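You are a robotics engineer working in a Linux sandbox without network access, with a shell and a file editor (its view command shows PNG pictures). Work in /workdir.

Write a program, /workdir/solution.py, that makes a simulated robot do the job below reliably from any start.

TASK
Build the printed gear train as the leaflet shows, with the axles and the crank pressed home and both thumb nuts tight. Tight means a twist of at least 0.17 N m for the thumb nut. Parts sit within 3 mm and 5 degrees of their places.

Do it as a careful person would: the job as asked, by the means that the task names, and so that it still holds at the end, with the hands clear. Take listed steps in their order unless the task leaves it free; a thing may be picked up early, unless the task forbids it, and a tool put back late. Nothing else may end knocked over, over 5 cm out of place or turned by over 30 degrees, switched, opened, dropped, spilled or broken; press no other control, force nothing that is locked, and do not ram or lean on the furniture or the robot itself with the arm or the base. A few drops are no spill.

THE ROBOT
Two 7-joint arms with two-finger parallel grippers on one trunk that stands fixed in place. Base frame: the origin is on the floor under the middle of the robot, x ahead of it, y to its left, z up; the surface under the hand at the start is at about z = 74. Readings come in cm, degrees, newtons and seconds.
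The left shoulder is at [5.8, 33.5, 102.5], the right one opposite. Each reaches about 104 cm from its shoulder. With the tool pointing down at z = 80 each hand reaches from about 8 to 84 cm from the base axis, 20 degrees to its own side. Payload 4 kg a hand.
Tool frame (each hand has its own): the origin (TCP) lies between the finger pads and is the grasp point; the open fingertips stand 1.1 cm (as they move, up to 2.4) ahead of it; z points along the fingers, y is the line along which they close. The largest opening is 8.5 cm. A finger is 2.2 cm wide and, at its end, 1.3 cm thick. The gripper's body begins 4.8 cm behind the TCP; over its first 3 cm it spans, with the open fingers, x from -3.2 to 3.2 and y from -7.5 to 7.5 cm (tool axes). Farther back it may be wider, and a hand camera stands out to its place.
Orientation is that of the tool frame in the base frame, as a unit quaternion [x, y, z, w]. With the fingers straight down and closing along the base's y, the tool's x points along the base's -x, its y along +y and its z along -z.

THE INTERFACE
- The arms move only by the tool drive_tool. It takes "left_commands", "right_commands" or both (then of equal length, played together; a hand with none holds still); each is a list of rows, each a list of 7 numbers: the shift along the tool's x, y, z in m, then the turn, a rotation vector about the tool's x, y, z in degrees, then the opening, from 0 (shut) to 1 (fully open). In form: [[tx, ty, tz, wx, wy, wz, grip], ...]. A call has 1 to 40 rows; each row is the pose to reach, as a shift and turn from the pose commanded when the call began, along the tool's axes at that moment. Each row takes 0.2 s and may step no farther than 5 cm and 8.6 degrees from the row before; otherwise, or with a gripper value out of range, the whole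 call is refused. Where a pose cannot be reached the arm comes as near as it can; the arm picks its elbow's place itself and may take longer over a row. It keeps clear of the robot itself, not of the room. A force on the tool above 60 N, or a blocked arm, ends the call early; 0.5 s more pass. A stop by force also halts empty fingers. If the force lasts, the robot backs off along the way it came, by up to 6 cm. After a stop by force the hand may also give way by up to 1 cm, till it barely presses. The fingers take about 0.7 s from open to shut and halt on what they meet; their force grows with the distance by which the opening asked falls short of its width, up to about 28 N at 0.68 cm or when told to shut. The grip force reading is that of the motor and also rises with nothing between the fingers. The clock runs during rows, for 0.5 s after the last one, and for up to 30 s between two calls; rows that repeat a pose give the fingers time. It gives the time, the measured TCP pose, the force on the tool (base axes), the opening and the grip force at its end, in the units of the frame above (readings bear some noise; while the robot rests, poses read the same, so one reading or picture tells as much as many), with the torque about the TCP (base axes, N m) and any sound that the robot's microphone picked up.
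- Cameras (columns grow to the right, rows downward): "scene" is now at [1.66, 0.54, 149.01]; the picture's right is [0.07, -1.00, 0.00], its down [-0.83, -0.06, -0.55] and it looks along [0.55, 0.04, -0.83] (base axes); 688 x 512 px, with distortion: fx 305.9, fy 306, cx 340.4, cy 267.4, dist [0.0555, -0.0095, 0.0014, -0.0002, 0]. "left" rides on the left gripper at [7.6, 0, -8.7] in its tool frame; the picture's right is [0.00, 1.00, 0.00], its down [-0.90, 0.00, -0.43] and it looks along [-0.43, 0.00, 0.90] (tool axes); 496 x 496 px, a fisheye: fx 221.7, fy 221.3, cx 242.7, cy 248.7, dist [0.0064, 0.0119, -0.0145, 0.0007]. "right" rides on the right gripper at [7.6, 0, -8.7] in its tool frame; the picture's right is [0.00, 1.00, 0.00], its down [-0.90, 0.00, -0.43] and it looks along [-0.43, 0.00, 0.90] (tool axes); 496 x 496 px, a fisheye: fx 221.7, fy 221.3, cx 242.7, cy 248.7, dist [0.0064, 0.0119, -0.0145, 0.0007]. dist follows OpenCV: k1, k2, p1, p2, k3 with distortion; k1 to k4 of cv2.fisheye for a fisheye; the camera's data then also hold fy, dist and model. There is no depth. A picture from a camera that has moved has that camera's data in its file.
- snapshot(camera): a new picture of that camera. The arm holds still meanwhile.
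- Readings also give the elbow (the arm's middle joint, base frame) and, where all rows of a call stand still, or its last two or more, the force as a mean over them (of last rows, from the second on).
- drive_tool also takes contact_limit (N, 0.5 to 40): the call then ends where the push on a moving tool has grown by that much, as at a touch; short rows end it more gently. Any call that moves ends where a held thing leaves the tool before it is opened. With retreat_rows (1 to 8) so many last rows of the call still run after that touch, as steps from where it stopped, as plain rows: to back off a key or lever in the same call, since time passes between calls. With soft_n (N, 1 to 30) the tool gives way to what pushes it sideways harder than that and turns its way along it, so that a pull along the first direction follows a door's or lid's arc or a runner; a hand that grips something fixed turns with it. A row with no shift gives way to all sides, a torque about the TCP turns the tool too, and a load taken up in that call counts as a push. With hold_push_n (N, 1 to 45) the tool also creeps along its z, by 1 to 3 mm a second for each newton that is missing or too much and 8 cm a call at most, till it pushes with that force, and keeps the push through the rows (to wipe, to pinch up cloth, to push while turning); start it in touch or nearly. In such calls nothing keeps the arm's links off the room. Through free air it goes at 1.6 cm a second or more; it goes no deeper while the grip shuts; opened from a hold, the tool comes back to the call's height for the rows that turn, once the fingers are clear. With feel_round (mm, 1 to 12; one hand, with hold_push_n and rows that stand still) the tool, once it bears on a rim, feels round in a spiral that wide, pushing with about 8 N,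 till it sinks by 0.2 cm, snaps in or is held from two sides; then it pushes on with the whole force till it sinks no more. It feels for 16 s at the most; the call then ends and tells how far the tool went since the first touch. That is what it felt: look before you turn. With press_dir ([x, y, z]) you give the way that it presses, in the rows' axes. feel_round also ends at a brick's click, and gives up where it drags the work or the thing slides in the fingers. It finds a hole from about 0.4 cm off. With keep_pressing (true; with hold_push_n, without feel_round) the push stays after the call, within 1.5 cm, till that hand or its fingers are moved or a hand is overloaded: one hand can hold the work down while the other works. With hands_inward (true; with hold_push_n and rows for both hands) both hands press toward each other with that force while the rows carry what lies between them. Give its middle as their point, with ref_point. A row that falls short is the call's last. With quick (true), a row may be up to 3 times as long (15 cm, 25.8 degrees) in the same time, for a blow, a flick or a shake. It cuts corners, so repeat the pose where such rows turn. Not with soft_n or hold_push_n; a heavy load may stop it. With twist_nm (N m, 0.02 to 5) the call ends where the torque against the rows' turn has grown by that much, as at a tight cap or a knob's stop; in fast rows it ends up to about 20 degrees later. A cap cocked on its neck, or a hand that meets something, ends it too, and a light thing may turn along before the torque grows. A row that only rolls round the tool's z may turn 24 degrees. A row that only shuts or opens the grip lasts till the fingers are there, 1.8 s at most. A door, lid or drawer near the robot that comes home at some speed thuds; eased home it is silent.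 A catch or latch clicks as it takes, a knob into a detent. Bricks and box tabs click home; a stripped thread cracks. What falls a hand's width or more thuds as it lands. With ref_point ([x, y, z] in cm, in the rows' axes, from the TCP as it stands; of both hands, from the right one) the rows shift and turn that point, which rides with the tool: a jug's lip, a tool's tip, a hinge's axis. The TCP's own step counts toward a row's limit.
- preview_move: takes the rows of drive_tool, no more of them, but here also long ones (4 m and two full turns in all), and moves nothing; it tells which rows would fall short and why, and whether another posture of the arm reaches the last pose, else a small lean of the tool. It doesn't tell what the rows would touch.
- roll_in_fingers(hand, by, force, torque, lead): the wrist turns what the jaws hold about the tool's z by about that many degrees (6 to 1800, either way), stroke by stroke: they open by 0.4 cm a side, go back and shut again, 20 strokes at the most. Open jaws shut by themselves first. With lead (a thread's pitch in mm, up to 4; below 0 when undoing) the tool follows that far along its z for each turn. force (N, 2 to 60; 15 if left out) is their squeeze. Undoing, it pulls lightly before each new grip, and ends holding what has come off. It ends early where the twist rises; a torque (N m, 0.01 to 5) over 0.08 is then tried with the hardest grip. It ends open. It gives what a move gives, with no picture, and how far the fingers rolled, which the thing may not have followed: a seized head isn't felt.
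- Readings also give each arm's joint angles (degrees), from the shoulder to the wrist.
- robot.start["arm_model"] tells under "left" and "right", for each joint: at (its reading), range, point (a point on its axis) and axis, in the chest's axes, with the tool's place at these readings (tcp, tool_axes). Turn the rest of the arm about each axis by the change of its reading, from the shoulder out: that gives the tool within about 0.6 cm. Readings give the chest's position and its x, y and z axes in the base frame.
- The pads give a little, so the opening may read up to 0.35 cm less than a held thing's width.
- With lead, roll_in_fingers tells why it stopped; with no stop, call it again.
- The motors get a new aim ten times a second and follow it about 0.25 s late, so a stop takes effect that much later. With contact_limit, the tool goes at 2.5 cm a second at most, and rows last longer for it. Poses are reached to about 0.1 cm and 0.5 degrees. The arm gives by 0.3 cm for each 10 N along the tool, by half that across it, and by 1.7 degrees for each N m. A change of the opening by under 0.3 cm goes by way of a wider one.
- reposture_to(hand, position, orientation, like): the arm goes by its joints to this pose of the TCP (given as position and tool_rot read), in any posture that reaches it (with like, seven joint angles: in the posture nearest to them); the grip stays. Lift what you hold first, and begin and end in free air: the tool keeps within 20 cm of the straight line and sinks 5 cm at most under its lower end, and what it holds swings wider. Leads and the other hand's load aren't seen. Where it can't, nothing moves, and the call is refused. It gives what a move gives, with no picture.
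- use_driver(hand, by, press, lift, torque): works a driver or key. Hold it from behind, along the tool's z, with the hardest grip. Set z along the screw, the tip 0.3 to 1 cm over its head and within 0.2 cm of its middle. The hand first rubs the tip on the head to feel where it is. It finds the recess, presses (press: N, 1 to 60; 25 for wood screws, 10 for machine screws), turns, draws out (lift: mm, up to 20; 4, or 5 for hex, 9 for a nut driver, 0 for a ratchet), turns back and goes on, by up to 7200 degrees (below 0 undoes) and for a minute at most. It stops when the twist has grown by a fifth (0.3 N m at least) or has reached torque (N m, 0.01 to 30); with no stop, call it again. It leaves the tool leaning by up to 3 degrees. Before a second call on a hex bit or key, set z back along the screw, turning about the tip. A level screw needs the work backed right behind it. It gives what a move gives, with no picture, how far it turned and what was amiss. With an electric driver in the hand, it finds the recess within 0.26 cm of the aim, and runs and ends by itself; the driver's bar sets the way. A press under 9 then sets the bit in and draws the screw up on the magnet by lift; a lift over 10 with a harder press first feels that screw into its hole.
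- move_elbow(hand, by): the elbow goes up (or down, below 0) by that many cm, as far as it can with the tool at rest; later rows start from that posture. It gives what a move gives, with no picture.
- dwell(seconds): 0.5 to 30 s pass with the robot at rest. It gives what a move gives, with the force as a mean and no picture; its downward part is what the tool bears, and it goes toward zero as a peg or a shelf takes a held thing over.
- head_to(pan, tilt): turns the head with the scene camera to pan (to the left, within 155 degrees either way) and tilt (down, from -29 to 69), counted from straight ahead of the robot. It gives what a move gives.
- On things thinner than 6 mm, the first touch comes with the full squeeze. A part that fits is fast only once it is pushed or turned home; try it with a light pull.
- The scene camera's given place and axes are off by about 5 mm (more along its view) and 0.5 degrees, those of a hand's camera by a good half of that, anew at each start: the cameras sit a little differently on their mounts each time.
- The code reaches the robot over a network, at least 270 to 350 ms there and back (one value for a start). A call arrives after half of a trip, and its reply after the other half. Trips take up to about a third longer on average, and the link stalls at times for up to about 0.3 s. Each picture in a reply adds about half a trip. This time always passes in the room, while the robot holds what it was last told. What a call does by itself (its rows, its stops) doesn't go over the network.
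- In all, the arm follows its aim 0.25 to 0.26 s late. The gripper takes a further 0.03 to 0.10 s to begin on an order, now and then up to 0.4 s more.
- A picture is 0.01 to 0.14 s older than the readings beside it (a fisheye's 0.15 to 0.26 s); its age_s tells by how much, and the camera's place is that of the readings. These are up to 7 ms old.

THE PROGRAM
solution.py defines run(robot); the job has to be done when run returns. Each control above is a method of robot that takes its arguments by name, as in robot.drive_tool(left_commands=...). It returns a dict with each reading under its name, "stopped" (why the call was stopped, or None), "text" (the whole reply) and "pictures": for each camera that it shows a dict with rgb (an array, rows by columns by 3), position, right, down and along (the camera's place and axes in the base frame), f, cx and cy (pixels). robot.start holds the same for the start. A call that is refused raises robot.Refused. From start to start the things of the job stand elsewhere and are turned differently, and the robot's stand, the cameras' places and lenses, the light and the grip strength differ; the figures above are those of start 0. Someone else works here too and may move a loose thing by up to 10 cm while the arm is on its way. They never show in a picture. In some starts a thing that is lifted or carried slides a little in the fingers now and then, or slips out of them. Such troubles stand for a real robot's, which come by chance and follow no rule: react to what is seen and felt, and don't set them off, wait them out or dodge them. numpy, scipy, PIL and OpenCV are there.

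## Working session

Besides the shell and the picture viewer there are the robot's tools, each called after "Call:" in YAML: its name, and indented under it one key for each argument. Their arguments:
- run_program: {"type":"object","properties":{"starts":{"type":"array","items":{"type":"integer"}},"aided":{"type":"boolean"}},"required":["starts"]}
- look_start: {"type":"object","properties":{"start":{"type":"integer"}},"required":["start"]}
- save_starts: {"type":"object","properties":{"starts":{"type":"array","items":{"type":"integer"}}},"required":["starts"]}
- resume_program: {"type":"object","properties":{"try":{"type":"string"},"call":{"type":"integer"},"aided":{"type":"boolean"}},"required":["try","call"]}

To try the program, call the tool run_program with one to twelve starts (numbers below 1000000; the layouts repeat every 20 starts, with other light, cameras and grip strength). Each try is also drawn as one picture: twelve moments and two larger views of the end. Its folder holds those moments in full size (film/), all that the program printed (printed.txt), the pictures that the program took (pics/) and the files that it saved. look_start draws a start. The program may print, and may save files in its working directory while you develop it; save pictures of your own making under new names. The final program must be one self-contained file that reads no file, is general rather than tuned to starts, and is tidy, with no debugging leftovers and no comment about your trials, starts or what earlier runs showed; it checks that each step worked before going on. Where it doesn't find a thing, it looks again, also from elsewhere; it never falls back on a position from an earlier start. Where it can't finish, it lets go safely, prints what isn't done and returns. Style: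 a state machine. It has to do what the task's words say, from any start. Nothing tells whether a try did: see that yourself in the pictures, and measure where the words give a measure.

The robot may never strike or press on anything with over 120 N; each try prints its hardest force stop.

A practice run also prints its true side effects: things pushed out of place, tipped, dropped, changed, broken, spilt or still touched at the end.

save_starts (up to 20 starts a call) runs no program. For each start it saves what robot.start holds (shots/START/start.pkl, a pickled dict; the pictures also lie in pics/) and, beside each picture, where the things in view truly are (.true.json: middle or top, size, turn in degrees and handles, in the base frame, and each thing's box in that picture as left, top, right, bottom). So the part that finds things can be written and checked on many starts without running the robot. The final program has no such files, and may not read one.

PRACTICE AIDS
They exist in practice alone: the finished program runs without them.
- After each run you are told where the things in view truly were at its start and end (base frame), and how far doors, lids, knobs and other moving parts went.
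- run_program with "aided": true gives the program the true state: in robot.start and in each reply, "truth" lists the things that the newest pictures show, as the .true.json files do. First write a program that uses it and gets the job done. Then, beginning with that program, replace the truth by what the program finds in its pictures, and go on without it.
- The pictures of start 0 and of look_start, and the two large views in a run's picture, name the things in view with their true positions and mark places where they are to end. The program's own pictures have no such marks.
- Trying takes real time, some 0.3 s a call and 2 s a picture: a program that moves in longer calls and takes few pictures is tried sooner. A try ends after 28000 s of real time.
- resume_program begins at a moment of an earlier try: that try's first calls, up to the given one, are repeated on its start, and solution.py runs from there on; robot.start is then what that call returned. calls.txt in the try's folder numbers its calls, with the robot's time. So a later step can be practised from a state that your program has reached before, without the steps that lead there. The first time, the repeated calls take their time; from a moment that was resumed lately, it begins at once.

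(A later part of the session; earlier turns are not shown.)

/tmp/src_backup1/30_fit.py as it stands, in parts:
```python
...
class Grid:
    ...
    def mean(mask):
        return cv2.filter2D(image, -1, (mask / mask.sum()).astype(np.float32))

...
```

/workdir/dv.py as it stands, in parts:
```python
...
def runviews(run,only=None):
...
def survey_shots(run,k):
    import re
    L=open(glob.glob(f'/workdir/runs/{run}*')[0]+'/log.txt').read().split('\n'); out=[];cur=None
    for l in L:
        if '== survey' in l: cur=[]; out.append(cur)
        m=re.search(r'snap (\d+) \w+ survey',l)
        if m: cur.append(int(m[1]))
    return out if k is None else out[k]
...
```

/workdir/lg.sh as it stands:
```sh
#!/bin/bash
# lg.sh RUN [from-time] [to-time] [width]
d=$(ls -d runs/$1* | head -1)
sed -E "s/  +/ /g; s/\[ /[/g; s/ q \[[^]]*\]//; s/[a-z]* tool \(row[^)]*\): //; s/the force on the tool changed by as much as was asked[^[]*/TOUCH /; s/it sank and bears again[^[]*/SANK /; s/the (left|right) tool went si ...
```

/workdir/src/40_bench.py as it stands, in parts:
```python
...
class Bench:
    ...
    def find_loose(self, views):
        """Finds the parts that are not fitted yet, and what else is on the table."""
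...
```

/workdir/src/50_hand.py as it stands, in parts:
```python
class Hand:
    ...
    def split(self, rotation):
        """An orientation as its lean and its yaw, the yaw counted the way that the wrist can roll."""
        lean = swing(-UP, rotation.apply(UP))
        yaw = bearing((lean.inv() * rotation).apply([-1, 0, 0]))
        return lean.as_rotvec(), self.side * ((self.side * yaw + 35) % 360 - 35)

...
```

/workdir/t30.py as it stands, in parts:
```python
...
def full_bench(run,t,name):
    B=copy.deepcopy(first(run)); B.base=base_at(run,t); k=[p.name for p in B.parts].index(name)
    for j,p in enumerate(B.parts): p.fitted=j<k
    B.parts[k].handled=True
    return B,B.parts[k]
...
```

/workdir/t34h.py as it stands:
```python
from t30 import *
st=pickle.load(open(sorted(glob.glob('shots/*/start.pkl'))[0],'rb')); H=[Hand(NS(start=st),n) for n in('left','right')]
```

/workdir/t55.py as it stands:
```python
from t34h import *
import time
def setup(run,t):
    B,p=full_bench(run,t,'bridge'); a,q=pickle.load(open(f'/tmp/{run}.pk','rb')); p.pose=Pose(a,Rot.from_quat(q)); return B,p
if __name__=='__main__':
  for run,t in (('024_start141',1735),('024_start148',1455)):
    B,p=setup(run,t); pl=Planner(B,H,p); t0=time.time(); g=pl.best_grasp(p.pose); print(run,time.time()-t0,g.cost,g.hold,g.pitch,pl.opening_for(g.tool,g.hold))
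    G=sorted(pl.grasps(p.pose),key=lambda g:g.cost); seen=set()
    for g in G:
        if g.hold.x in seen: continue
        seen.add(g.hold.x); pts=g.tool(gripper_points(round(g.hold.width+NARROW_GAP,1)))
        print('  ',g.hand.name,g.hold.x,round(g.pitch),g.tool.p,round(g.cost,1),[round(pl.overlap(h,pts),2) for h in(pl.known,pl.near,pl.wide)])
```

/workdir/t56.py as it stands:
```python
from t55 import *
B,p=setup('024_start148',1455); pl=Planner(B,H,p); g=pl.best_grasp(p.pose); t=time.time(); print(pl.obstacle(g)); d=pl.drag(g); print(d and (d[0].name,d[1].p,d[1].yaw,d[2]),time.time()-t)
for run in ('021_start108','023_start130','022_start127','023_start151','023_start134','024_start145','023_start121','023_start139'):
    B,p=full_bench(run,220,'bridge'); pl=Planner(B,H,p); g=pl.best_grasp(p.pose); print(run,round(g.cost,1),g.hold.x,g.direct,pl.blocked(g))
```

```bash
cd /workdir; python3 t56.py; cat > t59.py <<'E'
from t34h import *
import time
# regression of the search for handled parts after the tidy-up
for run,t,name in (('023_start130',None,None),):
    for k,s in enumerate(survey_shots(run,None)[1:]):
        S=[v for v in runviews(run,s) if v]; name=S[0].tag[7:]; B,p=full_bench(run,S[0].p['t'],name); p.trail=[p.pose(p.middle)]; p.pose=None
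        B.find_loose(S); print(name,p.pose and p.pose(p.middle))
E
python3 t59.py; grep -A1 "mounts" runs/023_start130/log.txt | grep LOOSE; cat /tmp/t49b.txt
```

```text
None
None 1.1992771625518799
021_start108 0.3 0 True False
023_start130 0.3 0 True False
022_start127 0.5 0 True False
023_start151 0.3 0 True False
023_start134 0.7 0 True False
024_start145 0.1 0 True False
023_start121 0.4 0 True False
023_start139 3.4 0 True False
Still running in the background as job /tmp/bash_jobs.1000/3985211cb608 (pid 6934).
```

```bash
cd /workdir; cat /tmp/bash_jobs.1000/3985211cb608/stdout | tail -8; cat /tmp/bash_jobs.1000/3985211cb608/stderr; cat /tmp/t49b.txt; ps aux --sort=-%cpu | head -5; grep -c "== survey" runs/023_start130/log.txt
```

```text
021_start108 0.3 0 True False
023_start130 0.3 0 True False
022_start127 0.5 0 True False
023_start151 0.3 0 True False
023_start134 0.7 0 True False
024_start145 0.1 0 True False
023_start121 0.4 0 True False
023_start139 3.4 0 True False
start121 agree 0.99 dmount 0.04 dbase 0.03 bad [] clutter 0.11 leaflet True {'axle': 0.03, 'offer': 0.02, 'offerB': 0.14, 'bridge': 0.16}
start128 agree 0.98 dmount 0.06 dbase 0.02 bad [] clutter 0.10 leaflet True {'axle': 0.03, 'offer': 0.04, 'offerB': 0.14, 'bridge': 0.21}
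start133 agree 0.96 dmount 0.05 dbase 0.04 bad [] clutter 0.11 leaflet True {'axle': 0.03, 'offer': 0.05, 'offerB': 0.09, 'bridge': 0.23}
start137 agree 1.00 dmount 0.02 dbase 0.05 bad [] clutter 0.11 leaflet True {'axle': 0.03, 'offer': 0.07, 'offerB': 0.09, 'bridge': 0.18}
start146 agree 0.97 dmount 0.03 dbase 0.01 bad [] clutter 0.11 leaflet True {'axle': 0.03, 'offer': 0.03, 'offerB': 0.09, 'bridge': 0.09}
start171 agree 0.96 dmount 0.10 dbase 0.04 bad [] clutter 0.12 leaflet True {'axle': 0.03, 'offer': 0.04, 'offerB': 0.22, 'bridge': 0.12}
USER       PID %CPU %MEM    VSZ   RSS TTY      STAT START   TIME COMMAND
root         1  0.7  0.3  69020 13836 ?        S<Ll Dec21   5:08 /process_api --firecracker-init --addr 0.0.0.0:2024 --max-ws-buffer-size 32768 --block-local-connections --log-vsock-port 5002 --control-vsock-port 5001 --listen-vsock-port 2024 --tcp-readiness-only --auth-required
root      5606  0.4  0.0      0     0 ?        I    02:35   0:25 [kdamond.0]
6
```

```bash
cd /workdir; kill -- -$(cat /tmp/bash_jobs.1000/3985211cb608/pid); cp -r src bak/src_027; cat src/[0-9]*.py > solution.py; python3 -c "import ast;ast.parse(open('solution.py').read())"; grep -n "open(\|pickle\|truth\|log(" solution.py; tail -5 solution.py
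```

```text
488:    slope = np.hypot(*np.gradient(np.log(value + 0.05)))
        print("The gear train is built.")


def run(robot):
    Job(robot).run()
```

Call:
run_program:
  starts: [172,173,174,175,176,177,178,179,180,181,182,183]

```text
start 172: the program ran to its end; ended at 1386 s after 471 calls; force stops 0; side effects: none; picture: runs/027_start172/film.png
truly, at the start (base frame, cm): gear train base middle [42.2, -6.1, 77.9], turned -85.0 degrees; bridge pillar middle [63.9, 7.5, 75.9], turned 158.0 degrees; bridge pillar middle [59.5, -24.4, 75.9], turned -149.0 degrees; drive pinion middle [67.2, 2.9, 77.0], turned -100.0 degrees; double gear middle [34.5, -30.8, 74.9], turned 29.0 degrees; double gear middle [36.9, 26.2, 74.9], turned 163.0 degrees; gear spacer middle [33.6, -39.5, 74.4], turned 65.0 degrees; double gear middle [52.1, -28.0, 74.9], turned 67.0 degrees; gear spacer middle [34.7, 14.1, 74.9], turned -150.0 degrees; output gear middle [52.3, 28.9, 74.5], turned 139.0 degrees; gear spacer middle [60.1, -33.7, 75.3], turned 122.0 degrees; gear bridge middle [57.6, -4.0, 75.9], turned -88.0 degrees; steel axle middle [52.1, 8.8, 77.4], turned 92.0 degrees; steel axle middle [52.2, 5.2, 77.4], turned 92.0 degrees; steel axle middle [52.3, 1.6, 77.4], turned 92.0 degrees; steel axle middle [52.4, -2.0, 77.4], turned 92.0 degrees
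truly, at the end (base frame, cm): gear train base middle [42.2, -6.1, 77.9], turned -85.0 degrees; bridge pillar middle [41.1, 5.8, 77.9], turned 164.0 degrees; bridge pillar middle [43.2, -18.1, 77.9], turned -145.0 degrees; drive pinion middle [41.5, 1.3, 79.0], turned -84.0 degrees; double gear middle [41.8, -2.4, 76.9], turned 40.0 degrees; double gear middle [42.2, -6.1, 77.8], turned 177.0 degrees; double gear middle [42.5, -9.9, 78.7], turned 72.0 degrees; output gear middle [42.8, -13.6, 79.2], turned 107.0 degrees; gear bridge middle [42.1, -6.2, 80.2], turned -85.0 degrees; steel axle middle [41.8, -2.4, 77.9], turned 98.0 degrees; steel axle middle [42.2, -6.1, 77.9], turned 83.0 degrees; steel axle middle [42.5, -9.9, 77.9], turned 97.0 degrees; steel axle middle [42.8, -13.6, 77.9], turned 83.0 degrees; thumb nut middle [41.1, 5.8, 81.2], turned 75.0 degrees; thumb nut middle [43.2, -18.1, 81.2], turned -16.0 degrees; hand crank middle [41.6, 0.1, 82.8], turned -84.0 degrees
Setback: the output gear has moved.
The thumb nut 1 bears a twist of 0.23 N m.
The thumb nut 2 bears a twist of 0.28 N m.
The gear train is built.

start 173: the program ran to its end; ended at 1322 s after 404 calls; force stops 0; side effects: none; picture: runs/027_start173/film.png
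truly, at the start (base frame, cm): gear train base middle [43.5, 2.9, 77.9], turned -97.0 degrees; bridge pillar middle [57.8, -28.0, 75.9], turned 132.0 degrees; bridge pillar middle [31.9, -13.9, 75.9], turned -150.0 degrees; drive pinion middle [47.4, 37.5, 77.0], turned -33.0 degrees; double gear middle [60.5, -20.5, 74.9], turned -61.0 degrees; double gear middle [38.8, 27.4, 74.9], turned 36.0 degrees; gear spacer middle [33.5, -7.6, 74.4], turned -102.0 degrees; double gear middle [42.9, -23.8, 74.9], turned -79.0 degrees; gear spacer middle [49.1, 42.6, 74.9], turned 50.0 degrees; output gear middle [32.5, 5.9, 74.5], turned 7.0 degrees; gear spacer middle [49.0, -18.4, 75.3], turned -116.0 degrees; gear bridge middle [58.9, 3.0, 75.9], turned -90.0 degrees; steel axle middle [53.8, 16.0, 77.4], turned 90.0 degrees; steel axle middle [53.8, 12.4, 77.4], turned 90.0 degrees; steel axle middle [53.8, 8.8, 77.4], turned 90.0 degrees; steel axle middle [53.8, 5.2, 77.4], turned 90.0 degrees
truly, at the end (base frame, cm): gear train base middle [43.4, 2.9, 77.9], turned -97.0 degrees; bridge pillar middle [42.0, -9.0, 77.9], turned 125.0 degrees; bridge pillar middle [44.8, 14.8, 77.9], turned -127.0 degrees; drive pinion middle [44.3, 10.3, 79.0], turned -55.0 degrees; double gear middle [43.9, 6.6, 76.9], turned -63.0 degrees; double gear middle [43.4, 2.9, 77.8], turned 31.0 degrees; double gear middle [43.0, -0.8, 78.7], turned -90.0 degrees; output gear middle [42.5, -4.6, 79.2], turned 9.0 degrees; gear bridge middle [43.4, 2.9, 80.2], turned -97.0 degrees; steel axle middle [43.4, 2.9, 77.9], turned 83.0 degrees; steel axle middle [43.0, -0.8, 77.9], turned 99.0 degrees; steel axle middle [42.5, -4.5, 77.9], turned 71.0 degrees; thumb nut middle [44.8,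 14.8, 81.2], turned -12.0 degrees; thumb nut middle [42.0, -9.0, 81.2], turned 105.0 degrees; hand crank middle [44.1, 9.1, 82.8], turned -98.0 degrees; filter lid middle [47.5, 47.0, 74.7], turned 90.0 degrees
The thumb nut 1 bears a twist of 0.36 N m.
The thumb nut 2 bears a twist of 0.36 N m.
The gear train is built.

start 174: the program ran to its end; ended at 1435 s after 450 calls; force stops 0; side effects: none; picture: runs/027_start174/film.png
truly, at the start (base frame, cm): gear train base middle [46.6, -0.7, 77.9], turned -89.0 degrees; bridge pillar middle [62.6, -16.8, 75.9], turned 170.0 degrees; bridge pillar middle [61.7, -21.0, 75.9], turned 103.0 degrees; drive pinion middle [45.2, 42.0, 77.0], turned -57.0 degrees; double gear middle [40.4, -21.9, 74.9], turned -122.0 degrees; double gear middle [48.6, 24.5, 74.9], turned 6.0 degrees; gear spacer middle [72.1, -12.7, 74.4], turned 67.0 degrees; double gear middle [53.6, -28.1, 74.9], turned -128.0 degrees; gear spacer middle [42.8, 24.8, 74.9], turned 178.0 degrees; output gear middle [60.1, 28.0, 74.5], turned -69.0 degrees; gear spacer middle [57.0, -18.5, 75.3], turned 37.0 degrees; gear bridge middle [63.9, 3.0, 75.9], turned -90.0 degrees; steel axle middle [58.8, 16.0, 77.4], turned 90.0 degrees; steel axle middle [58.8, 12.4, 77.4], turned 90.0 degrees; steel axle middle [58.8, 8.8, 77.4], turned 90.0 degrees; steel axle middle [58.8, 5.2, 77.4], turned 90.0 degrees
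truly, at the end (base frame, cm): gear train base middle [46.5, -0.7, 77.9], turned -89.0 degrees; bridge pillar middle [46.3, 11.3, 77.9], turned -175.0 degrees; bridge pillar middle [46.7, -12.7, 77.9], turned 103.0 degrees; drive pinion middle [46.4, 6.8, 79.0], turned -75.0 degrees; double gear middle [46.4, 3.1, 76.9], turned -115.0 degrees; double gear middle [46.5, -0.7, 77.8], turned 16.0 degrees; double gear middle [46.5, -4.4, 78.7], turned -125.0 degrees; output gear middle [46.6, -8.2, 79.2], turned -70.0 degrees; gear spacer middle [46.6, -8.2, 77.3], turned 38.0 degrees; gear bridge middle [46.5, -0.7, 80.2], turned -89.0 degrees; steel axle middle [46.5, 3.1, 77.9], turned 91.0 degrees; steel axle middle [46.5, -0.7, 77.9], turned 93.0 degrees; steel axle middle [46.6, -4.4, 77.9], turned 91.0 degrees; steel axle middle [46.6, -8.2, 77.9], turned 76.0 degrees; thumb nut middle [46.4, 11.3, 81.2], turned -114.0 degrees; thumb nut middle [46.7, -12.7, 81.2], turned -129.0 degrees
Setback: a part slipped out of the right hand.
The thumb nut 1 bears a twist of 0.25 N m.
The thumb nut 2 bears a twist of 0.25 N m.
The gear train is built.

start 175: the program ran to its end; ended at 1300 s after 399 calls; force stops 0; side effects: none; picture: runs/027_start175/film.png
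truly, at the start (base frame, cm): gear train base middle [44.2, 4.4, 77.9], turned -90.0 degrees; bridge pillar middle [35.8, 0.7, 75.9], turned 156.0 degrees; bridge pillar middle [44.9, -21.8, 75.9], turned -55.0 degrees; drive pinion middle [68.0, 18.7, 77.0], turned -101.0 degrees; double gear middle [33.4, -6.0, 74.9], turned -165.0 degrees; double gear middle [42.8, 34.6, 74.9], turned -109.0 degrees; gear spacer middle [42.8, -17.1, 74.4], turned -9.0 degrees; double gear middle [50.8, -27.7, 74.9], turned 15.0 degrees; gear spacer middle [34.0, 20.2, 74.9], turned 47.0 degrees; output gear middle [42.0, 24.0, 74.5], turned 151.0 degrees; gear spacer middle [35.0, -30.0, 75.3], turned -179.0 degrees; gear bridge middle [58.4, -3.0, 75.9], turned -93.0 degrees; steel axle middle [53.9, 10.2, 77.4], turned 87.0 degrees; steel axle middle [53.8, 6.6, 77.4], turned 87.0 degrees; steel axle middle [53.6, 3.0, 77.4], turned 87.0 degrees; steel axle middle [53.4, -0.6, 77.4], turned 87.0 degrees
truly, at the end (base frame, cm): gear train base middle [43.9, 4.3, 77.9], turned -91.0 degrees; bridge pillar middle [44.1, 16.3, 77.9], turned 170.0 degrees; bridge pillar middle [43.7, -7.6, 77.9], turned -56.0 degrees; drive pinion middle [44.0, 11.9, 79.0], turned -85.0 degrees; double gear middle [44.0, 8.1, 76.9], turned -130.0 degrees; double gear middle [43.9, 4.4, 77.8], turned -125.0 degrees; double gear middle [43.9, 0.6, 78.7], turned 15.0 degrees; output gear middle [43.8, -3.2, 79.2], turned 146.0 degrees; gear bridge middle [43.9, 4.4, 80.2], turned -91.0 degrees; steel axle middle [44.0, 11.9, 77.9], turned 86.0 degrees; steel axle middle [44.0, 8.1, 77.9], turned 102.0 degrees; steel axle middle [43.9, 4.4, 77.9], turned 102.0 degrees; steel axle middle [43.9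, 0.6, 77.9], turned 104.0 degrees; thumb nut middle [44.1, 16.3, 81.2], turned 46.0 degrees; thumb nut middle [43.8, -7.7, 81.2], turned -165.0 degrees; hand crank middle [44.0, 10.6, 82.8], turned -91.0 degrees
The thumb nut 1 bears a twist of 0.22 N m.
The thumb nut 2 bears a twist of 0.18 N m.
The gear train is built.

start 176: the program ran to its end; ended at 1326 s after 424 calls; force stops 0; side effects: none; picture: runs/027_start176/film.png
truly, at the start (base frame, cm): gear train base middle [35.9, -7.6, 77.9], turned -91.0 degrees; bridge pillar middle [43.8, -2.8, 75.9], turned -125.0 degrees; bridge pillar middle [36.9, -41.8, 75.9], turned -100.0 degrees; drive pinion middle [28.0, 1.9, 77.0], turned -164.0 degrees; double gear middle [29.3, -34.8, 74.9], turned 25.0 degrees; double gear middle [48.5, 22.2, 74.9], turned -169.0 degrees; gear spacer middle [60.2, -8.0, 74.4], turned -82.0 degrees; double gear middle [39.9, -29.8, 74.9], turned 19.0 degrees; gear spacer middle [30.2, 9.9, 74.9], turned 70.0 degrees; output gear middle [37.3, 17.4, 74.5], turned 100.0 degrees; gear spacer middle [27.9, -4.3, 75.3], turned -47.0 degrees; gear bridge middle [54.8, -10.0, 75.9], turned -88.0 degrees; steel axle middle [49.3, 2.8, 77.4], turned 92.0 degrees; steel axle middle [49.4, -0.8, 77.4], turned 92.0 degrees; steel axle middle [49.5, -4.4, 77.4], turned 92.0 degrees; steel axle middle [49.7, -8.0, 77.4], turned 92.0 degrees
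truly, at the end (base frame, cm): gear train base middle [35.9, -7.6, 77.9], turned -91.0 degrees; bridge pillar middle [36.1, 4.3, 77.9], turned -112.0 degrees; bridge pillar middle [35.6, -19.6, 77.9], turned -87.0 degrees; drive pinion middle [36.0, -0.2, 79.0], turned -142.0 degrees; double gear middle [35.9, -3.9, 76.9], turned 96.0 degrees; double gear middle [35.8, -7.6, 77.8], turned -166.0 degrees; double gear middle [35.8, -11.4, 78.7], turned 20.0 degrees; output gear middle [35.7, -15.1, 79.2], turned 69.0 degrees; gear bridge middle [35.8, -7.6, 80.2], turned -91.0 degrees; steel axle middle [36.0, -0.2, 77.9], turned 92.0 degrees; steel axle middle [35.9, -3.9, 77.9], turned 76.0 degrees; steel axle middle [35.8, -7.6, 77.9], turned 77.0 degrees; steel axle middle [35.8, -11.4, 77.9], turned 76.0 degrees; steel axle middle [35.7, -15.1, 77.9], turned 92.0 degrees; thumb nut middle [36.1, 4.4, 81.2], turned -7.0 degrees; thumb nut middle [35.7, -19.6, 81.2], turned -20.0 degrees
The thumb nut 1 bears a twist of 0.35 N m.
The thumb nut 2 bears a twist of 0.34 N m.
The gear train is built.

start 177: the program ran to its end; ended at 1439 s after 486 calls; force stops 0; side effects: none; picture: runs/027_start177/film.png
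truly, at the start (base frame, cm): gear train base middle [29.8, -2.4, 77.9], turned 74.0 degrees; bridge pillar middle [37.9, -19.5, 74.8], turned -92.0 degrees; bridge pillar middle [55.5, -18.6, 75.9], turned 155.0 degrees; drive pinion middle [37.3, 19.1, 77.0], turned -90.0 degrees; double gear middle [27.2, -33.2, 74.9], turned -54.0 degrees; double gear middle [50.0, 31.5, 74.9], turned 7.0 degrees; gear spacer middle [55.6, 1.5, 74.4], turned -42.0 degrees; double gear middle [44.9, -31.7, 74.9], turned 156.0 degrees; gear spacer middle [23.3, 14.5, 74.9], turned 105.0 degrees; output gear middle [33.8, 30.8, 74.5], turned 54.0 degrees; gear spacer middle [22.3, -19.8, 75.3], turned -96.0 degrees; gear bridge middle [48.4, -7.1, 75.9], turned -93.0 degrees; steel axle middle [43.9, 6.1, 77.4], turned 87.0 degrees; steel axle middle [43.7, 2.5, 77.4], turned 87.0 degrees; steel axle middle [43.5, -1.1, 77.4], turned 87.0 degrees; steel axle middle [43.4, -4.7, 77.4], turned 87.0 degrees
truly, at the end (base frame, cm): gear train base middle [29.7, -2.4, 77.9], turned 74.0 degrees; bridge pillar middle [26.3, -13.9, 77.9], turned -59.0 degrees; bridge pillar middle [33.1, 9.2, 77.9], turned 139.0 degrees; drive pinion middle [27.6, -9.5, 79.0], turned -108.0 degrees; double gear middle [28.7, -6.0, 76.9], turned 1.0 degrees; double gear middle [29.7, -2.4, 77.8], turned -15.0 degrees; double gear middle [30.8, 1.2, 78.7], turned 152.0 degrees; output gear middle [31.8, 4.9, 79.2], turned 36.0 degrees; gear bridge middle [29.7, -2.3, 80.2], turned 73.0 degrees; steel axle middle [28.6, -6.0, 77.9], turned 86.0 degrees; steel axle middle [29.7, -2.4, 77.9], turned 86.0 degrees; steel axle middle [30.8, 1.2, 77.9], turned 86.0 degrees; steel axle middle [31.8,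 4.8, 77.9], turned 86.0 degrees; thumb nut middle [33.1, 9.2, 81.2], turned -179.0 degrees; thumb nut middle [26.3, -13.9, 81.2], turned -65.0 degrees; hand crank middle [27.9, -8.3, 82.8], turned 76.0 degrees
The thumb nut 1 bears a twist of 0.20 N m.
The thumb nut 2 bears a twist of 0.19 N m.
The gear train is built.

start 178: the program ran to its end; ended at 2309 s after 684 calls; force stops 0; side effects: none; picture: runs/027_start178/film.png
truly, at the start (base frame, cm): gear train base middle [46.6, 0.1, 77.9], turned -99.0 degrees; bridge pillar middle [39.0, -27.3, 75.9], turned -40.0 degrees; bridge pillar middle [72.7, -3.2, 75.9], turned -91.0 degrees; drive pinion middle [42.7, 21.0, 77.0], turned -69.0 degrees; double gear middle [46.7, -25.2, 74.9], turned -77.0 degrees; double gear middle [57.5, 33.6, 74.9], turned 117.0 degrees; gear spacer middle [68.6, -20.7, 74.4], turned -127.0 degrees; double gear middle [54.9, -31.1, 74.9], turned -160.0 degrees; gear spacer middle [52.1, 19.2, 74.9], turned 12.0 degrees; output gear middle [61.2, 21.5, 74.5], turned 126.0 degrees; gear spacer middle [62.4, -22.2, 75.3], turned -31.0 degrees; gear bridge middle [63.9, -2.0, 75.9], turned -90.0 degrees; steel axle middle [58.8, 11.0, 77.4], turned 90.0 degrees; steel axle middle [58.8, 7.4, 77.4], turned 90.0 degrees; steel axle middle [58.8, 3.8, 77.4], turned 90.0 degrees; steel axle middle [58.8, 0.2, 77.4], turned 90.0 degrees
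truly, at the end (base frame, cm): gear train base middle [46.5, 0.2, 77.9], turned -99.0 degrees; bridge pillar middle [44.7, -11.7, 77.9], turned -50.0 degrees; bridge pillar middle [48.3, 12.0, 77.9], turned -38.0 degrees; drive pinion middle [47.6, 7.6, 79.0], turned -83.0 degrees; double gear middle [47.1, 3.9, 76.9], turned -89.0 degrees; double gear middle [46.5, 0.1, 77.8], turned 96.0 degrees; double gear middle [45.9, -3.5, 78.7], turned -144.0 degrees; output gear middle [45.4, -7.3, 79.2], turned 141.0 degrees; gear bridge middle [46.4, 0.2, 80.2], turned -99.0 degrees; steel axle middle [47.1, 3.9, 77.9], turned 81.0 degrees; steel axle middle [46.5, 0.2, 77.9], turned 96.0 degrees; steel axle middle [45.9, -3.6, 77.9], turned 68.0 degrees; steel axle middle [45.4, -7.3, 77.9], turned 69.0 degrees; thumb nut middle [48.3, 12.0, 81.2], turned -113.0 degrees; thumb nut middle [44.7, -11.7, 81.2], turned -59.0 degrees; hand crank middle [47.4, 6.3, 82.8], turned -99.0 degrees
Setback: the thumb nut 1 does not come tight.
The thumb nut 1 bears a twist of 0.18 N m.
Setback: the thumb nut 1 is not on its seat.
Setback: the thumb nut 2 does not come tight.
The thumb nut 2 bears a twist of 0.18 N m.
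The gear train is built.

start 179: the program ran to its end; ended at 1479 s after 490 calls; force stops 0; side effects: none; picture: runs/027_start179/film.png
truly, at the start (base frame, cm): gear train base middle [52.7, -1.4, 77.9], turned -78.0 degrees; bridge pillar middle [63.3, -32.0, 75.9], turned -170.0 degrees; bridge pillar middle [65.2, -16.7, 74.8], turned 178.0 degrees; drive pinion middle [73.6, 25.8, 77.0], turned 154.0 degrees; double gear middle [51.7, -21.8, 74.9], turned -90.0 degrees; double gear middle [45.6, 19.0, 74.9], turned 106.0 degrees; gear spacer middle [59.0, -20.5, 74.4], turned 177.0 degrees; double gear middle [64.9, -26.1, 74.9], turned -15.0 degrees; gear spacer middle [53.1, 31.5, 74.9], turned -109.0 degrees; output gear middle [55.7, 20.5, 74.5], turned -102.0 degrees; gear spacer middle [67.8, -33.3, 75.3], turned -137.0 degrees; gear bridge middle [71.3, 2.5, 75.9], turned -95.0 degrees; steel axle middle [67.4, 15.9, 77.4], turned 85.0 degrees; steel axle middle [67.1, 12.3, 77.4], turned 85.0 degrees; steel axle middle [66.7, 8.7, 77.4], turned 85.0 degrees; steel axle middle [66.4, 5.1, 77.4], turned 85.0 degrees
truly, at the end (base frame, cm): gear train base middle [52.7, -1.4, 77.9], turned -79.0 degrees; bridge pillar middle [55.0, -13.2, 77.9], turned -146.0 degrees; bridge pillar middle [50.4, 10.4, 77.9], turned 27.0 degrees; drive pinion middle [51.2, 5.9, 79.0], turned 166.0 degrees; double gear middle [52.0, 2.3, 76.9], turned -57.0 degrees; double gear middle [52.7, -1.4, 77.8], turned 128.0 degrees; double gear middle [53.4, -5.1, 78.7], turned -3.0 degrees; output gear middle [54.2, -8.8, 79.2], turned -97.0 degrees; gear spacer middle [54.2, -8.7, 77.3], turned -157.0 degrees; gear bridge middle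 [52.7, -1.4, 80.2], turned -79.0 degrees; steel axle middle [52.0, 2.3, 77.9], turned 95.0 degrees; steel axle middle [52.7, -1.4, 77.9], turned 94.0 degrees; steel axle middle [53.5, -5.1, 77.9], turned 113.0 degrees; steel axle middle [54.2, -8.8, 77.9], turned 81.0 degrees; thumb nut middle [50.3, 10.4, 81.2], turned 138.0 degrees; thumb nut middle [55.1, -13.2, 81.2], turned -172.0 degrees
Setback: a part slipped out of the right hand.
The thumb nut 1 bears a twist of 0.25 N m.
The thumb nut 2 bears a twist of 0.25 N m.
The gear train is built.

start 180: the program ran to its end; ended at 1315 s after 418 calls; force stops 0; side effects: none; picture: runs/027_start180/film.png
truly, at the start (base frame, cm): gear train base middle [42.8, 4.7, 77.9], turned -90.0 degrees; bridge pillar middle [64.8, 25.9, 75.9], turned -136.0 degrees; bridge pillar middle [50.4, 19.0, 75.9], turned 145.0 degrees; drive pinion middle [46.1, 36.4, 77.0], turned -116.0 degrees; double gear middle [41.1, -18.2, 74.9], turned 62.0 degrees; double gear middle [47.3, 27.4, 74.9], turned 69.0 degrees; gear spacer middle [40.8, -25.9, 74.4], turned 161.0 degrees; double gear middle [57.2, -28.8, 74.9], turned 100.0 degrees; gear spacer middle [39.3, 25.4, 74.9], turned 86.0 degrees; output gear middle [56.8, 27.5, 74.5], turned 66.0 degrees; gear spacer middle [50.4, -19.5, 75.3], turned 162.0 degrees; gear bridge middle [64.1, 3.6, 75.9], turned -91.0 degrees; steel axle middle [59.1, 16.7, 77.4], turned 89.0 degrees; steel axle middle [59.1, 13.1, 77.4], turned 89.0 degrees; steel axle middle [59.0, 9.5, 77.4], turned 89.0 degrees; steel axle middle [59.0, 5.9, 77.4], turned 89.0 degrees
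truly, at the end (base frame, cm): gear train base middle [42.7, 4.9, 77.9], turned -90.0 degrees; bridge pillar middle [42.6, 16.9, 77.9], turned -135.0 degrees; bridge pillar middle [42.8, -7.1, 77.9], turned 145.0 degrees; drive pinion middle [42.7, 12.4, 79.0], turned -144.0 degrees; double gear middle [42.7, 8.6, 76.9], turned 64.0 degrees; double gear middle [42.7, 4.9, 77.8], turned 66.0 degrees; double gear middle [42.8, 1.1, 78.7], turned 105.0 degrees; output gear middle [42.8, -2.6, 79.2], turned 63.0 degrees; gear bridge middle [42.7, 4.9, 80.2], turned -90.0 degrees; steel axle middle [42.6, 12.4, 77.9], turned 91.0 degrees; steel axle middle [42.7, 8.6, 77.9], turned 89.0 degrees; steel axle middle [42.7, 4.9, 77.9], turned 90.0 degrees; steel axle middle [42.7, 1.1, 77.9], turned 91.0 degrees; steel axle middle [42.8, -2.6, 77.9], turned 111.0 degrees; thumb nut middle [42.6, 16.9, 81.2], turned 43.0 degrees; thumb nut middle [42.8, -7.1, 81.2], turned -108.0 degrees
The thumb nut 1 bears a twist of 0.20 N m.
The thumb nut 2 bears a twist of 0.29 N m.
The gear train is built.

start 181: the program ran to its end; ended at 1486 s after 480 calls; force stops 0; side effects: none; picture: runs/027_start181/film.png
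truly, at the start (base frame, cm): gear train base middle [35.3, 7.8, 77.9], turned -79.0 degrees; bridge pillar middle [54.9, -20.2, 75.9], turned 15.0 degrees; bridge pillar middle [32.2, -16.4, 75.9], turned -46.0 degrees; drive pinion middle [30.2, 32.9, 77.0], turned -113.0 degrees; double gear middle [32.2, -25.1, 74.9], turned 144.0 degrees; double gear middle [52.8, 41.1, 74.9], turned 177.0 degrees; gear spacer middle [44.8, -28.0, 74.4], turned 0.0 degrees; double gear middle [44.9, -20.1, 74.9], turned -96.0 degrees; gear spacer middle [36.2, 26.1, 74.9], turned -1.0 degrees; output gear middle [45.1, 30.6, 74.5], turned 108.0 degrees; gear spacer middle [68.4, -14.6, 75.3], turned -104.0 degrees; gear bridge middle [53.0, 5.8, 75.9], turned -94.0 degrees; steel axle middle [48.8, 19.1, 77.4], turned 86.0 degrees; steel axle middle [48.5, 15.5, 77.4], turned 86.0 degrees; steel axle middle [48.3, 11.9, 77.4], turned 86.0 degrees; steel axle middle [48.1, 8.3, 77.4], turned 86.0 degrees
truly, at the end (base frame, cm): gear train base middle [35.0, 7.7, 77.9], turned -79.0 degrees; bridge pillar middle [37.2, -4.1, 77.9], turned 26.0 degrees; bridge pillar middle [32.8, 19.4, 77.9], turned -5.0 degrees; drive pinion middle [33.6, 15.0, 79.0], turned -156.0 degrees; double gear middle [34.3, 11.3, 76.9], turned 157.0 degrees; double gear middle [35.0, 7.6, 77.8], turned -180.0 degrees; double gear middle [35.7, 4.0, 78.7], turned -82.0 degrees; output gear middle [36.4, 0.3, 79.2], turned 121.0 degrees; gear bridge middle [35.0, 7.6, 80.2], turned -79.0 degrees; steel axle middle [33.6, 15.0, 77.9], turned 100.0 degrees; steel axle middle [34.3, 11.4, 77.9], turned 94.0 degrees; steel axle middle [35.0, 7.7, 77.9], turned 97.0 degrees; steel axle middle [35.7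, 4.0, 77.9], turned 112.0 degrees; thumb nut middle [32.8, 19.5, 81.2], turned 111.0 degrees; thumb nut middle [37.3, -4.1, 81.2], turned -112.0 degrees; hand crank middle [33.9, 13.8, 82.8], turned -78.0 degrees
The thumb nut 1 bears a twist of 0.28 N m.
The thumb nut 2 bears a twist of 0.22 N m.
The gear train is built.

start 182: the program ran to its end; ended at 1436 s after 475 calls; force stops 0; side effects: none; picture: runs/027_start182/film.png
truly, at the start (base frame, cm): gear train base middle [41.1, -8.4, 77.9], turned -90.0 degrees; bridge pillar middle [36.2, -25.1, 75.9], turned 172.0 degrees; bridge pillar middle [62.6, -25.0, 75.9], turned -162.0 degrees; drive pinion middle [33.4, -7.4, 77.0], turned 96.0 degrees; double gear middle [32.9, -43.6, 74.9], turned -169.0 degrees; double gear middle [57.1, 12.3, 74.9], turned -66.0 degrees; gear spacer middle [53.5, -36.2, 74.4], turned 178.0 degrees; double gear middle [44.8, -33.4, 74.9], turned 166.0 degrees; gear spacer middle [31.8, -14.8, 74.9], turned 83.0 degrees; output gear middle [68.3, 9.1, 74.5], turned -169.0 degrees; gear spacer middle [43.4, -44.0, 75.3], turned -112.0 degrees; gear bridge middle [58.9, -12.0, 75.9], turned -90.0 degrees; steel axle middle [53.8, 1.0, 77.4], turned 90.0 degrees; steel axle middle [53.8, -2.6, 77.4], turned 90.0 degrees; steel axle middle [53.8, -6.2, 77.4], turned 90.0 degrees; steel axle middle [53.8, -9.8, 77.4], turned 90.0 degrees
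truly, at the end (base frame, cm): gear train base middle [41.0, -8.4, 77.9], turned -90.0 degrees; bridge pillar middle [41.0, -20.4, 77.9], turned 172.0 degrees; bridge pillar middle [41.1, 3.6, 77.9], turned 123.0 degrees; drive pinion middle [41.0, -1.0, 79.0], turned 86.0 degrees; double gear middle [41.0, -4.7, 76.9], turned -142.0 degrees; double gear middle [41.0, -8.4, 77.8], turned -63.0 degrees; double gear middle [41.0, -12.2, 78.7], turned -177.0 degrees; output gear middle [41.0, -15.9, 79.2], turned -154.0 degrees; gear bridge middle [41.0, -8.4, 80.2], turned -90.0 degrees; steel axle middle [41.0, -0.9, 77.9], turned 79.0 degrees; steel axle middle [41.0, -4.7, 77.9], turned 74.0 degrees; steel axle middle [41.0, -8.4, 77.9], turned 78.0 degrees; steel axle middle [41.0, -12.2, 77.9], turned 90.0 degrees; steel axle middle [41.0, -15.9, 77.9], turned 89.0 degrees; thumb nut middle [41.0, 3.6, 81.2], turned 135.0 degrees; thumb nut middle [41.0, -20.4, 81.2], turned -127.0 degrees
The thumb nut 1 bears a twist of 0.29 N m.
The thumb nut 2 bears a twist of 0.26 N m.
The gear train is built.

start 183: the program ran to its end; ended at 1596 s after 509 calls; force stops 0; side effects: none; picture: runs/027_start183/film.png
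truly, at the start (base frame, cm): gear train base middle [35.7, 9.1, 77.9], turned -89.0 degrees; bridge pillar middle [54.1, -14.5, 75.9], turned 173.0 degrees; bridge pillar middle [50.3, -11.3, 75.9], turned -137.0 degrees; drive pinion middle [44.2, 32.8, 77.0], turned 114.0 degrees; double gear middle [35.7, -16.9, 74.9], turned 51.0 degrees; double gear middle [33.6, 27.8, 74.9], turned 106.0 degrees; gear spacer middle [60.8, -20.4, 74.4], turned -76.0 degrees; double gear middle [34.1, -25.6, 74.9], turned 80.0 degrees; gear spacer middle [27.8, 13.5, 74.9], turned 1.0 degrees; output gear middle [41.9, 42.9, 74.5], turned -161.0 degrees; gear spacer middle [29.5, -14.3, 75.3], turned -98.0 degrees; gear bridge middle [54.4, 10.9, 75.9], turned -91.0 degrees; steel axle middle [49.5, 24.0, 77.4], turned 89.0 degrees; steel axle middle [49.4, 20.4, 77.4], turned 89.0 degrees; steel axle middle [49.4, 16.8, 77.4], turned 89.0 degrees; steel axle middle [49.4, 13.2, 77.4], turned 89.0 degrees
truly, at the end (base frame, cm): gear train base middle [35.7, 9.1, 77.9], turned -89.0 degrees; bridge pillar middle [35.9, -2.9, 77.9], turned 173.0 degrees; bridge pillar middle [35.4, 21.0, 77.9], turned -136.0 degrees; drive pinion middle [35.5, 16.6, 79.0], turned 106.0 degrees; double gear middle [35.6, 12.8, 76.9], turned 47.0 degrees; double gear middle [35.7, 9.1, 77.8], turned 115.0 degrees; double gear middle [35.7, 5.3, 78.7], turned 78.0 degrees; output gear middle [35.8, 1.6, 79.2], turned 170.0 degrees; gear bridge middle [35.7, 9.1, 80.2], turned -89.0 degrees; steel axle middle [35.5, 16.6, 77.9], turned 90.0 degrees; steel axle middle [35.6, 12.8, 77.9], turned 91.0 degrees; steel axle middle [35.7, 9.1, 77.9], turned 90.0 degrees; steel axle middle [35.8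, 5.3, 77.9], turned 91.0 degrees; steel axle middle [35.8, 1.6, 77.9], turned 108.0 degrees; thumb nut middle [35.4, 21.1, 81.2], turned 112.0 degrees; thumb nut middle [35.9, -2.9, 81.2], turned 55.0 degrees
Setback: the green spacer has moved.
The thumb nut 1 bears a twist of 0.33 N m.
The thumb nut 2 bears a twist of 0.25 N m.
The gear train is built.
```

```bash
cd /workdir; cat src/dev_nut.py; ls runs/027_start178 runs/027_start178/film; ls runs/027_start178/pics | tail -4; grep -n "roll_in" runs/027_start178/calls.txt | tr '\n' ';'; echo; ./lg.sh 023_start137 1130 1160 330 | tail -22; grep -h "TWISTS" runs/02[0-4]*/log.txt | sed 's/.*\[//; s/\]//' | python3 -c "
import sys,numpy as np
R=[np.array(l.split(),float) for l in sys.stdin if l.strip()]
R=[r for r in R if len(r)]
print(len(R)); print(np.sort([r.mean().round(2) for r in R])); print(np.sort([len(r) for r in R]))"
```

```text
class J(Job):
    def choose(self):
        self.bench.parts = [p for p in self.bench.parts if p.kind in ('pillar', 'bridge', 'nut') and p.name != 'thumb nut 2']
        return Job.choose(self)
    def base_yaw(self):
        self.hand.look(); T = [t for t in _ST['truth'] if 'base' in t['name']]
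        log('TW truth', [(t['centre'], t.get('yaw')) for t in T])
    def tighten(self):
        hand = self.hand; total = 0
        for stroke in range(5):
            self.base_yaw(); home = hand.commanded
            hand.set_opening(0)
            for k in range(1, 10):
                hand.reply = self.robot.drive_tool(**{hand.name + '_commands': [[0, 0, 0, 0, 0, 2.0 * j, 0] for j in (1, 2, 3, 4, 5)]})
                ms = [hand.moment[2]]; heard = 'heard' in hand.reply['text']; total += 10
                for _ in range(3): hand.stay(1); ms.append(hand.moment[2])
                log('TW ramp', total, np.array(ms), round(np.mean(ms), 2), round(hand.position[2], 2), heard)
                if k % 3 == 0: self.base_yaw()
            hand.adopt(); hand.set_opening(3.5); hand.follow([(home, 1)])
        return self.finish
def run(robot):
    drive(J(Spy(robot)))
runs/027_start178:
calls.txt
film
film.png
pics
printed.txt
solution.py

runs/027_start178/film:
00_0s.png
01_51s.png
02_120s.png
03_203s.png
04_331s.png
05_464s.png
06_713s.png
07_997s.png
08_1236s.png
09_1646s.png
10_1948s.png
11_2309s.png
732_right.json
732_right.png
745_right.json
745_right.png
364:364 936.6 s roll_in_fingers;367:367 996.7 s roll_in_fingers;370:370 1056.9 s roll_in_fingers;373:373 1108.5 s roll_in_fingers;454:454 1343.5 s roll_in_fingers;457:457 1423.2 s roll_in_fingers;460:460 1503.2 s roll_in_fingers;463:463 1569.6 s roll_in_fingers;466:466 1646.2 s roll_in_fingers;517:517 1794.3 s roll_in_fingers;521:521 1849.4 s roll_in_fingers;525:525 1903.9 s roll_in_fingers;529:529 1940.6 s roll_in_fingers;609:609 2154.8 s roll_in_fingers;
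1130.7 l 16 {cl: 2.5} [33.32 9.35 84.46] F [0. 0.5 1.4] M [0. -0.01 -0.01] w 2.38 stopped in row 9 (left hand): TOUCH 
1134.7 l 4 {push: 5, feel: 4} [33.25 9.33 83.83] F [-0.9 -0.7 0.2] M [-0.02 -0.03 -0.02] w 2.38 stopped in row 4 (left hand): SANK ['[-0.09, -0.03, -0.61]']
1134.7 GAP enter thumb nut 2 0.65
1134.7 == screw thumb nut 2
95
[0.12 0.13 0.13 0.13 0.14 0.14 0.14 0.15 0.15 0.15 0.15 0.15 0.16 0.16
 0.16 0.17 0.17 0.17 0.18 0.18 0.19 0.19 0.19 0.19 0.19 0.19 0.19 0.19
 0.19 0.19 0.19 0.2  0.2  0.2  0.2  0.21 0.21 0.21 0.21 0.21 0.22 0.22
 0.22 0.22 0.22 0.23 0.23 0.23 0.23 0.23 0.24 0.24 0.24 0.24 0.25 0.25
 0.25 0.25 0.26 0.26 0.26 0.26 0.27 0.27 0.27 0.27 0.28 0.28 0.28 0.28
 0.28 0.29 0.29 0.29 0.3  0.3  0.3  0.3  0.3  0.31 0.31 0.31 0.32 0.32
 0.33 0.33 0.34 0.34 0.34 0.34 0.34 0.35 0.36 0.36 0.36]
[ 6  6  6  6  6  6  6  6  6  6  6  6  6  6  6  6  6  6  6  6  6  6  6  6
  6  6  6  6  6  6  6  6  6  6  6  6  6  6  6  6  6  6  6  6  6  6  6  6
  6  6  6  6  6  6  6  6  6  6  6  6  6  6  6  6  6  6  6  6  6  6  6  6
  6  6  6  6  6  6  6  6  7  7  7  7  7  8  8  9 10 11 12 12 13 14 17]
```

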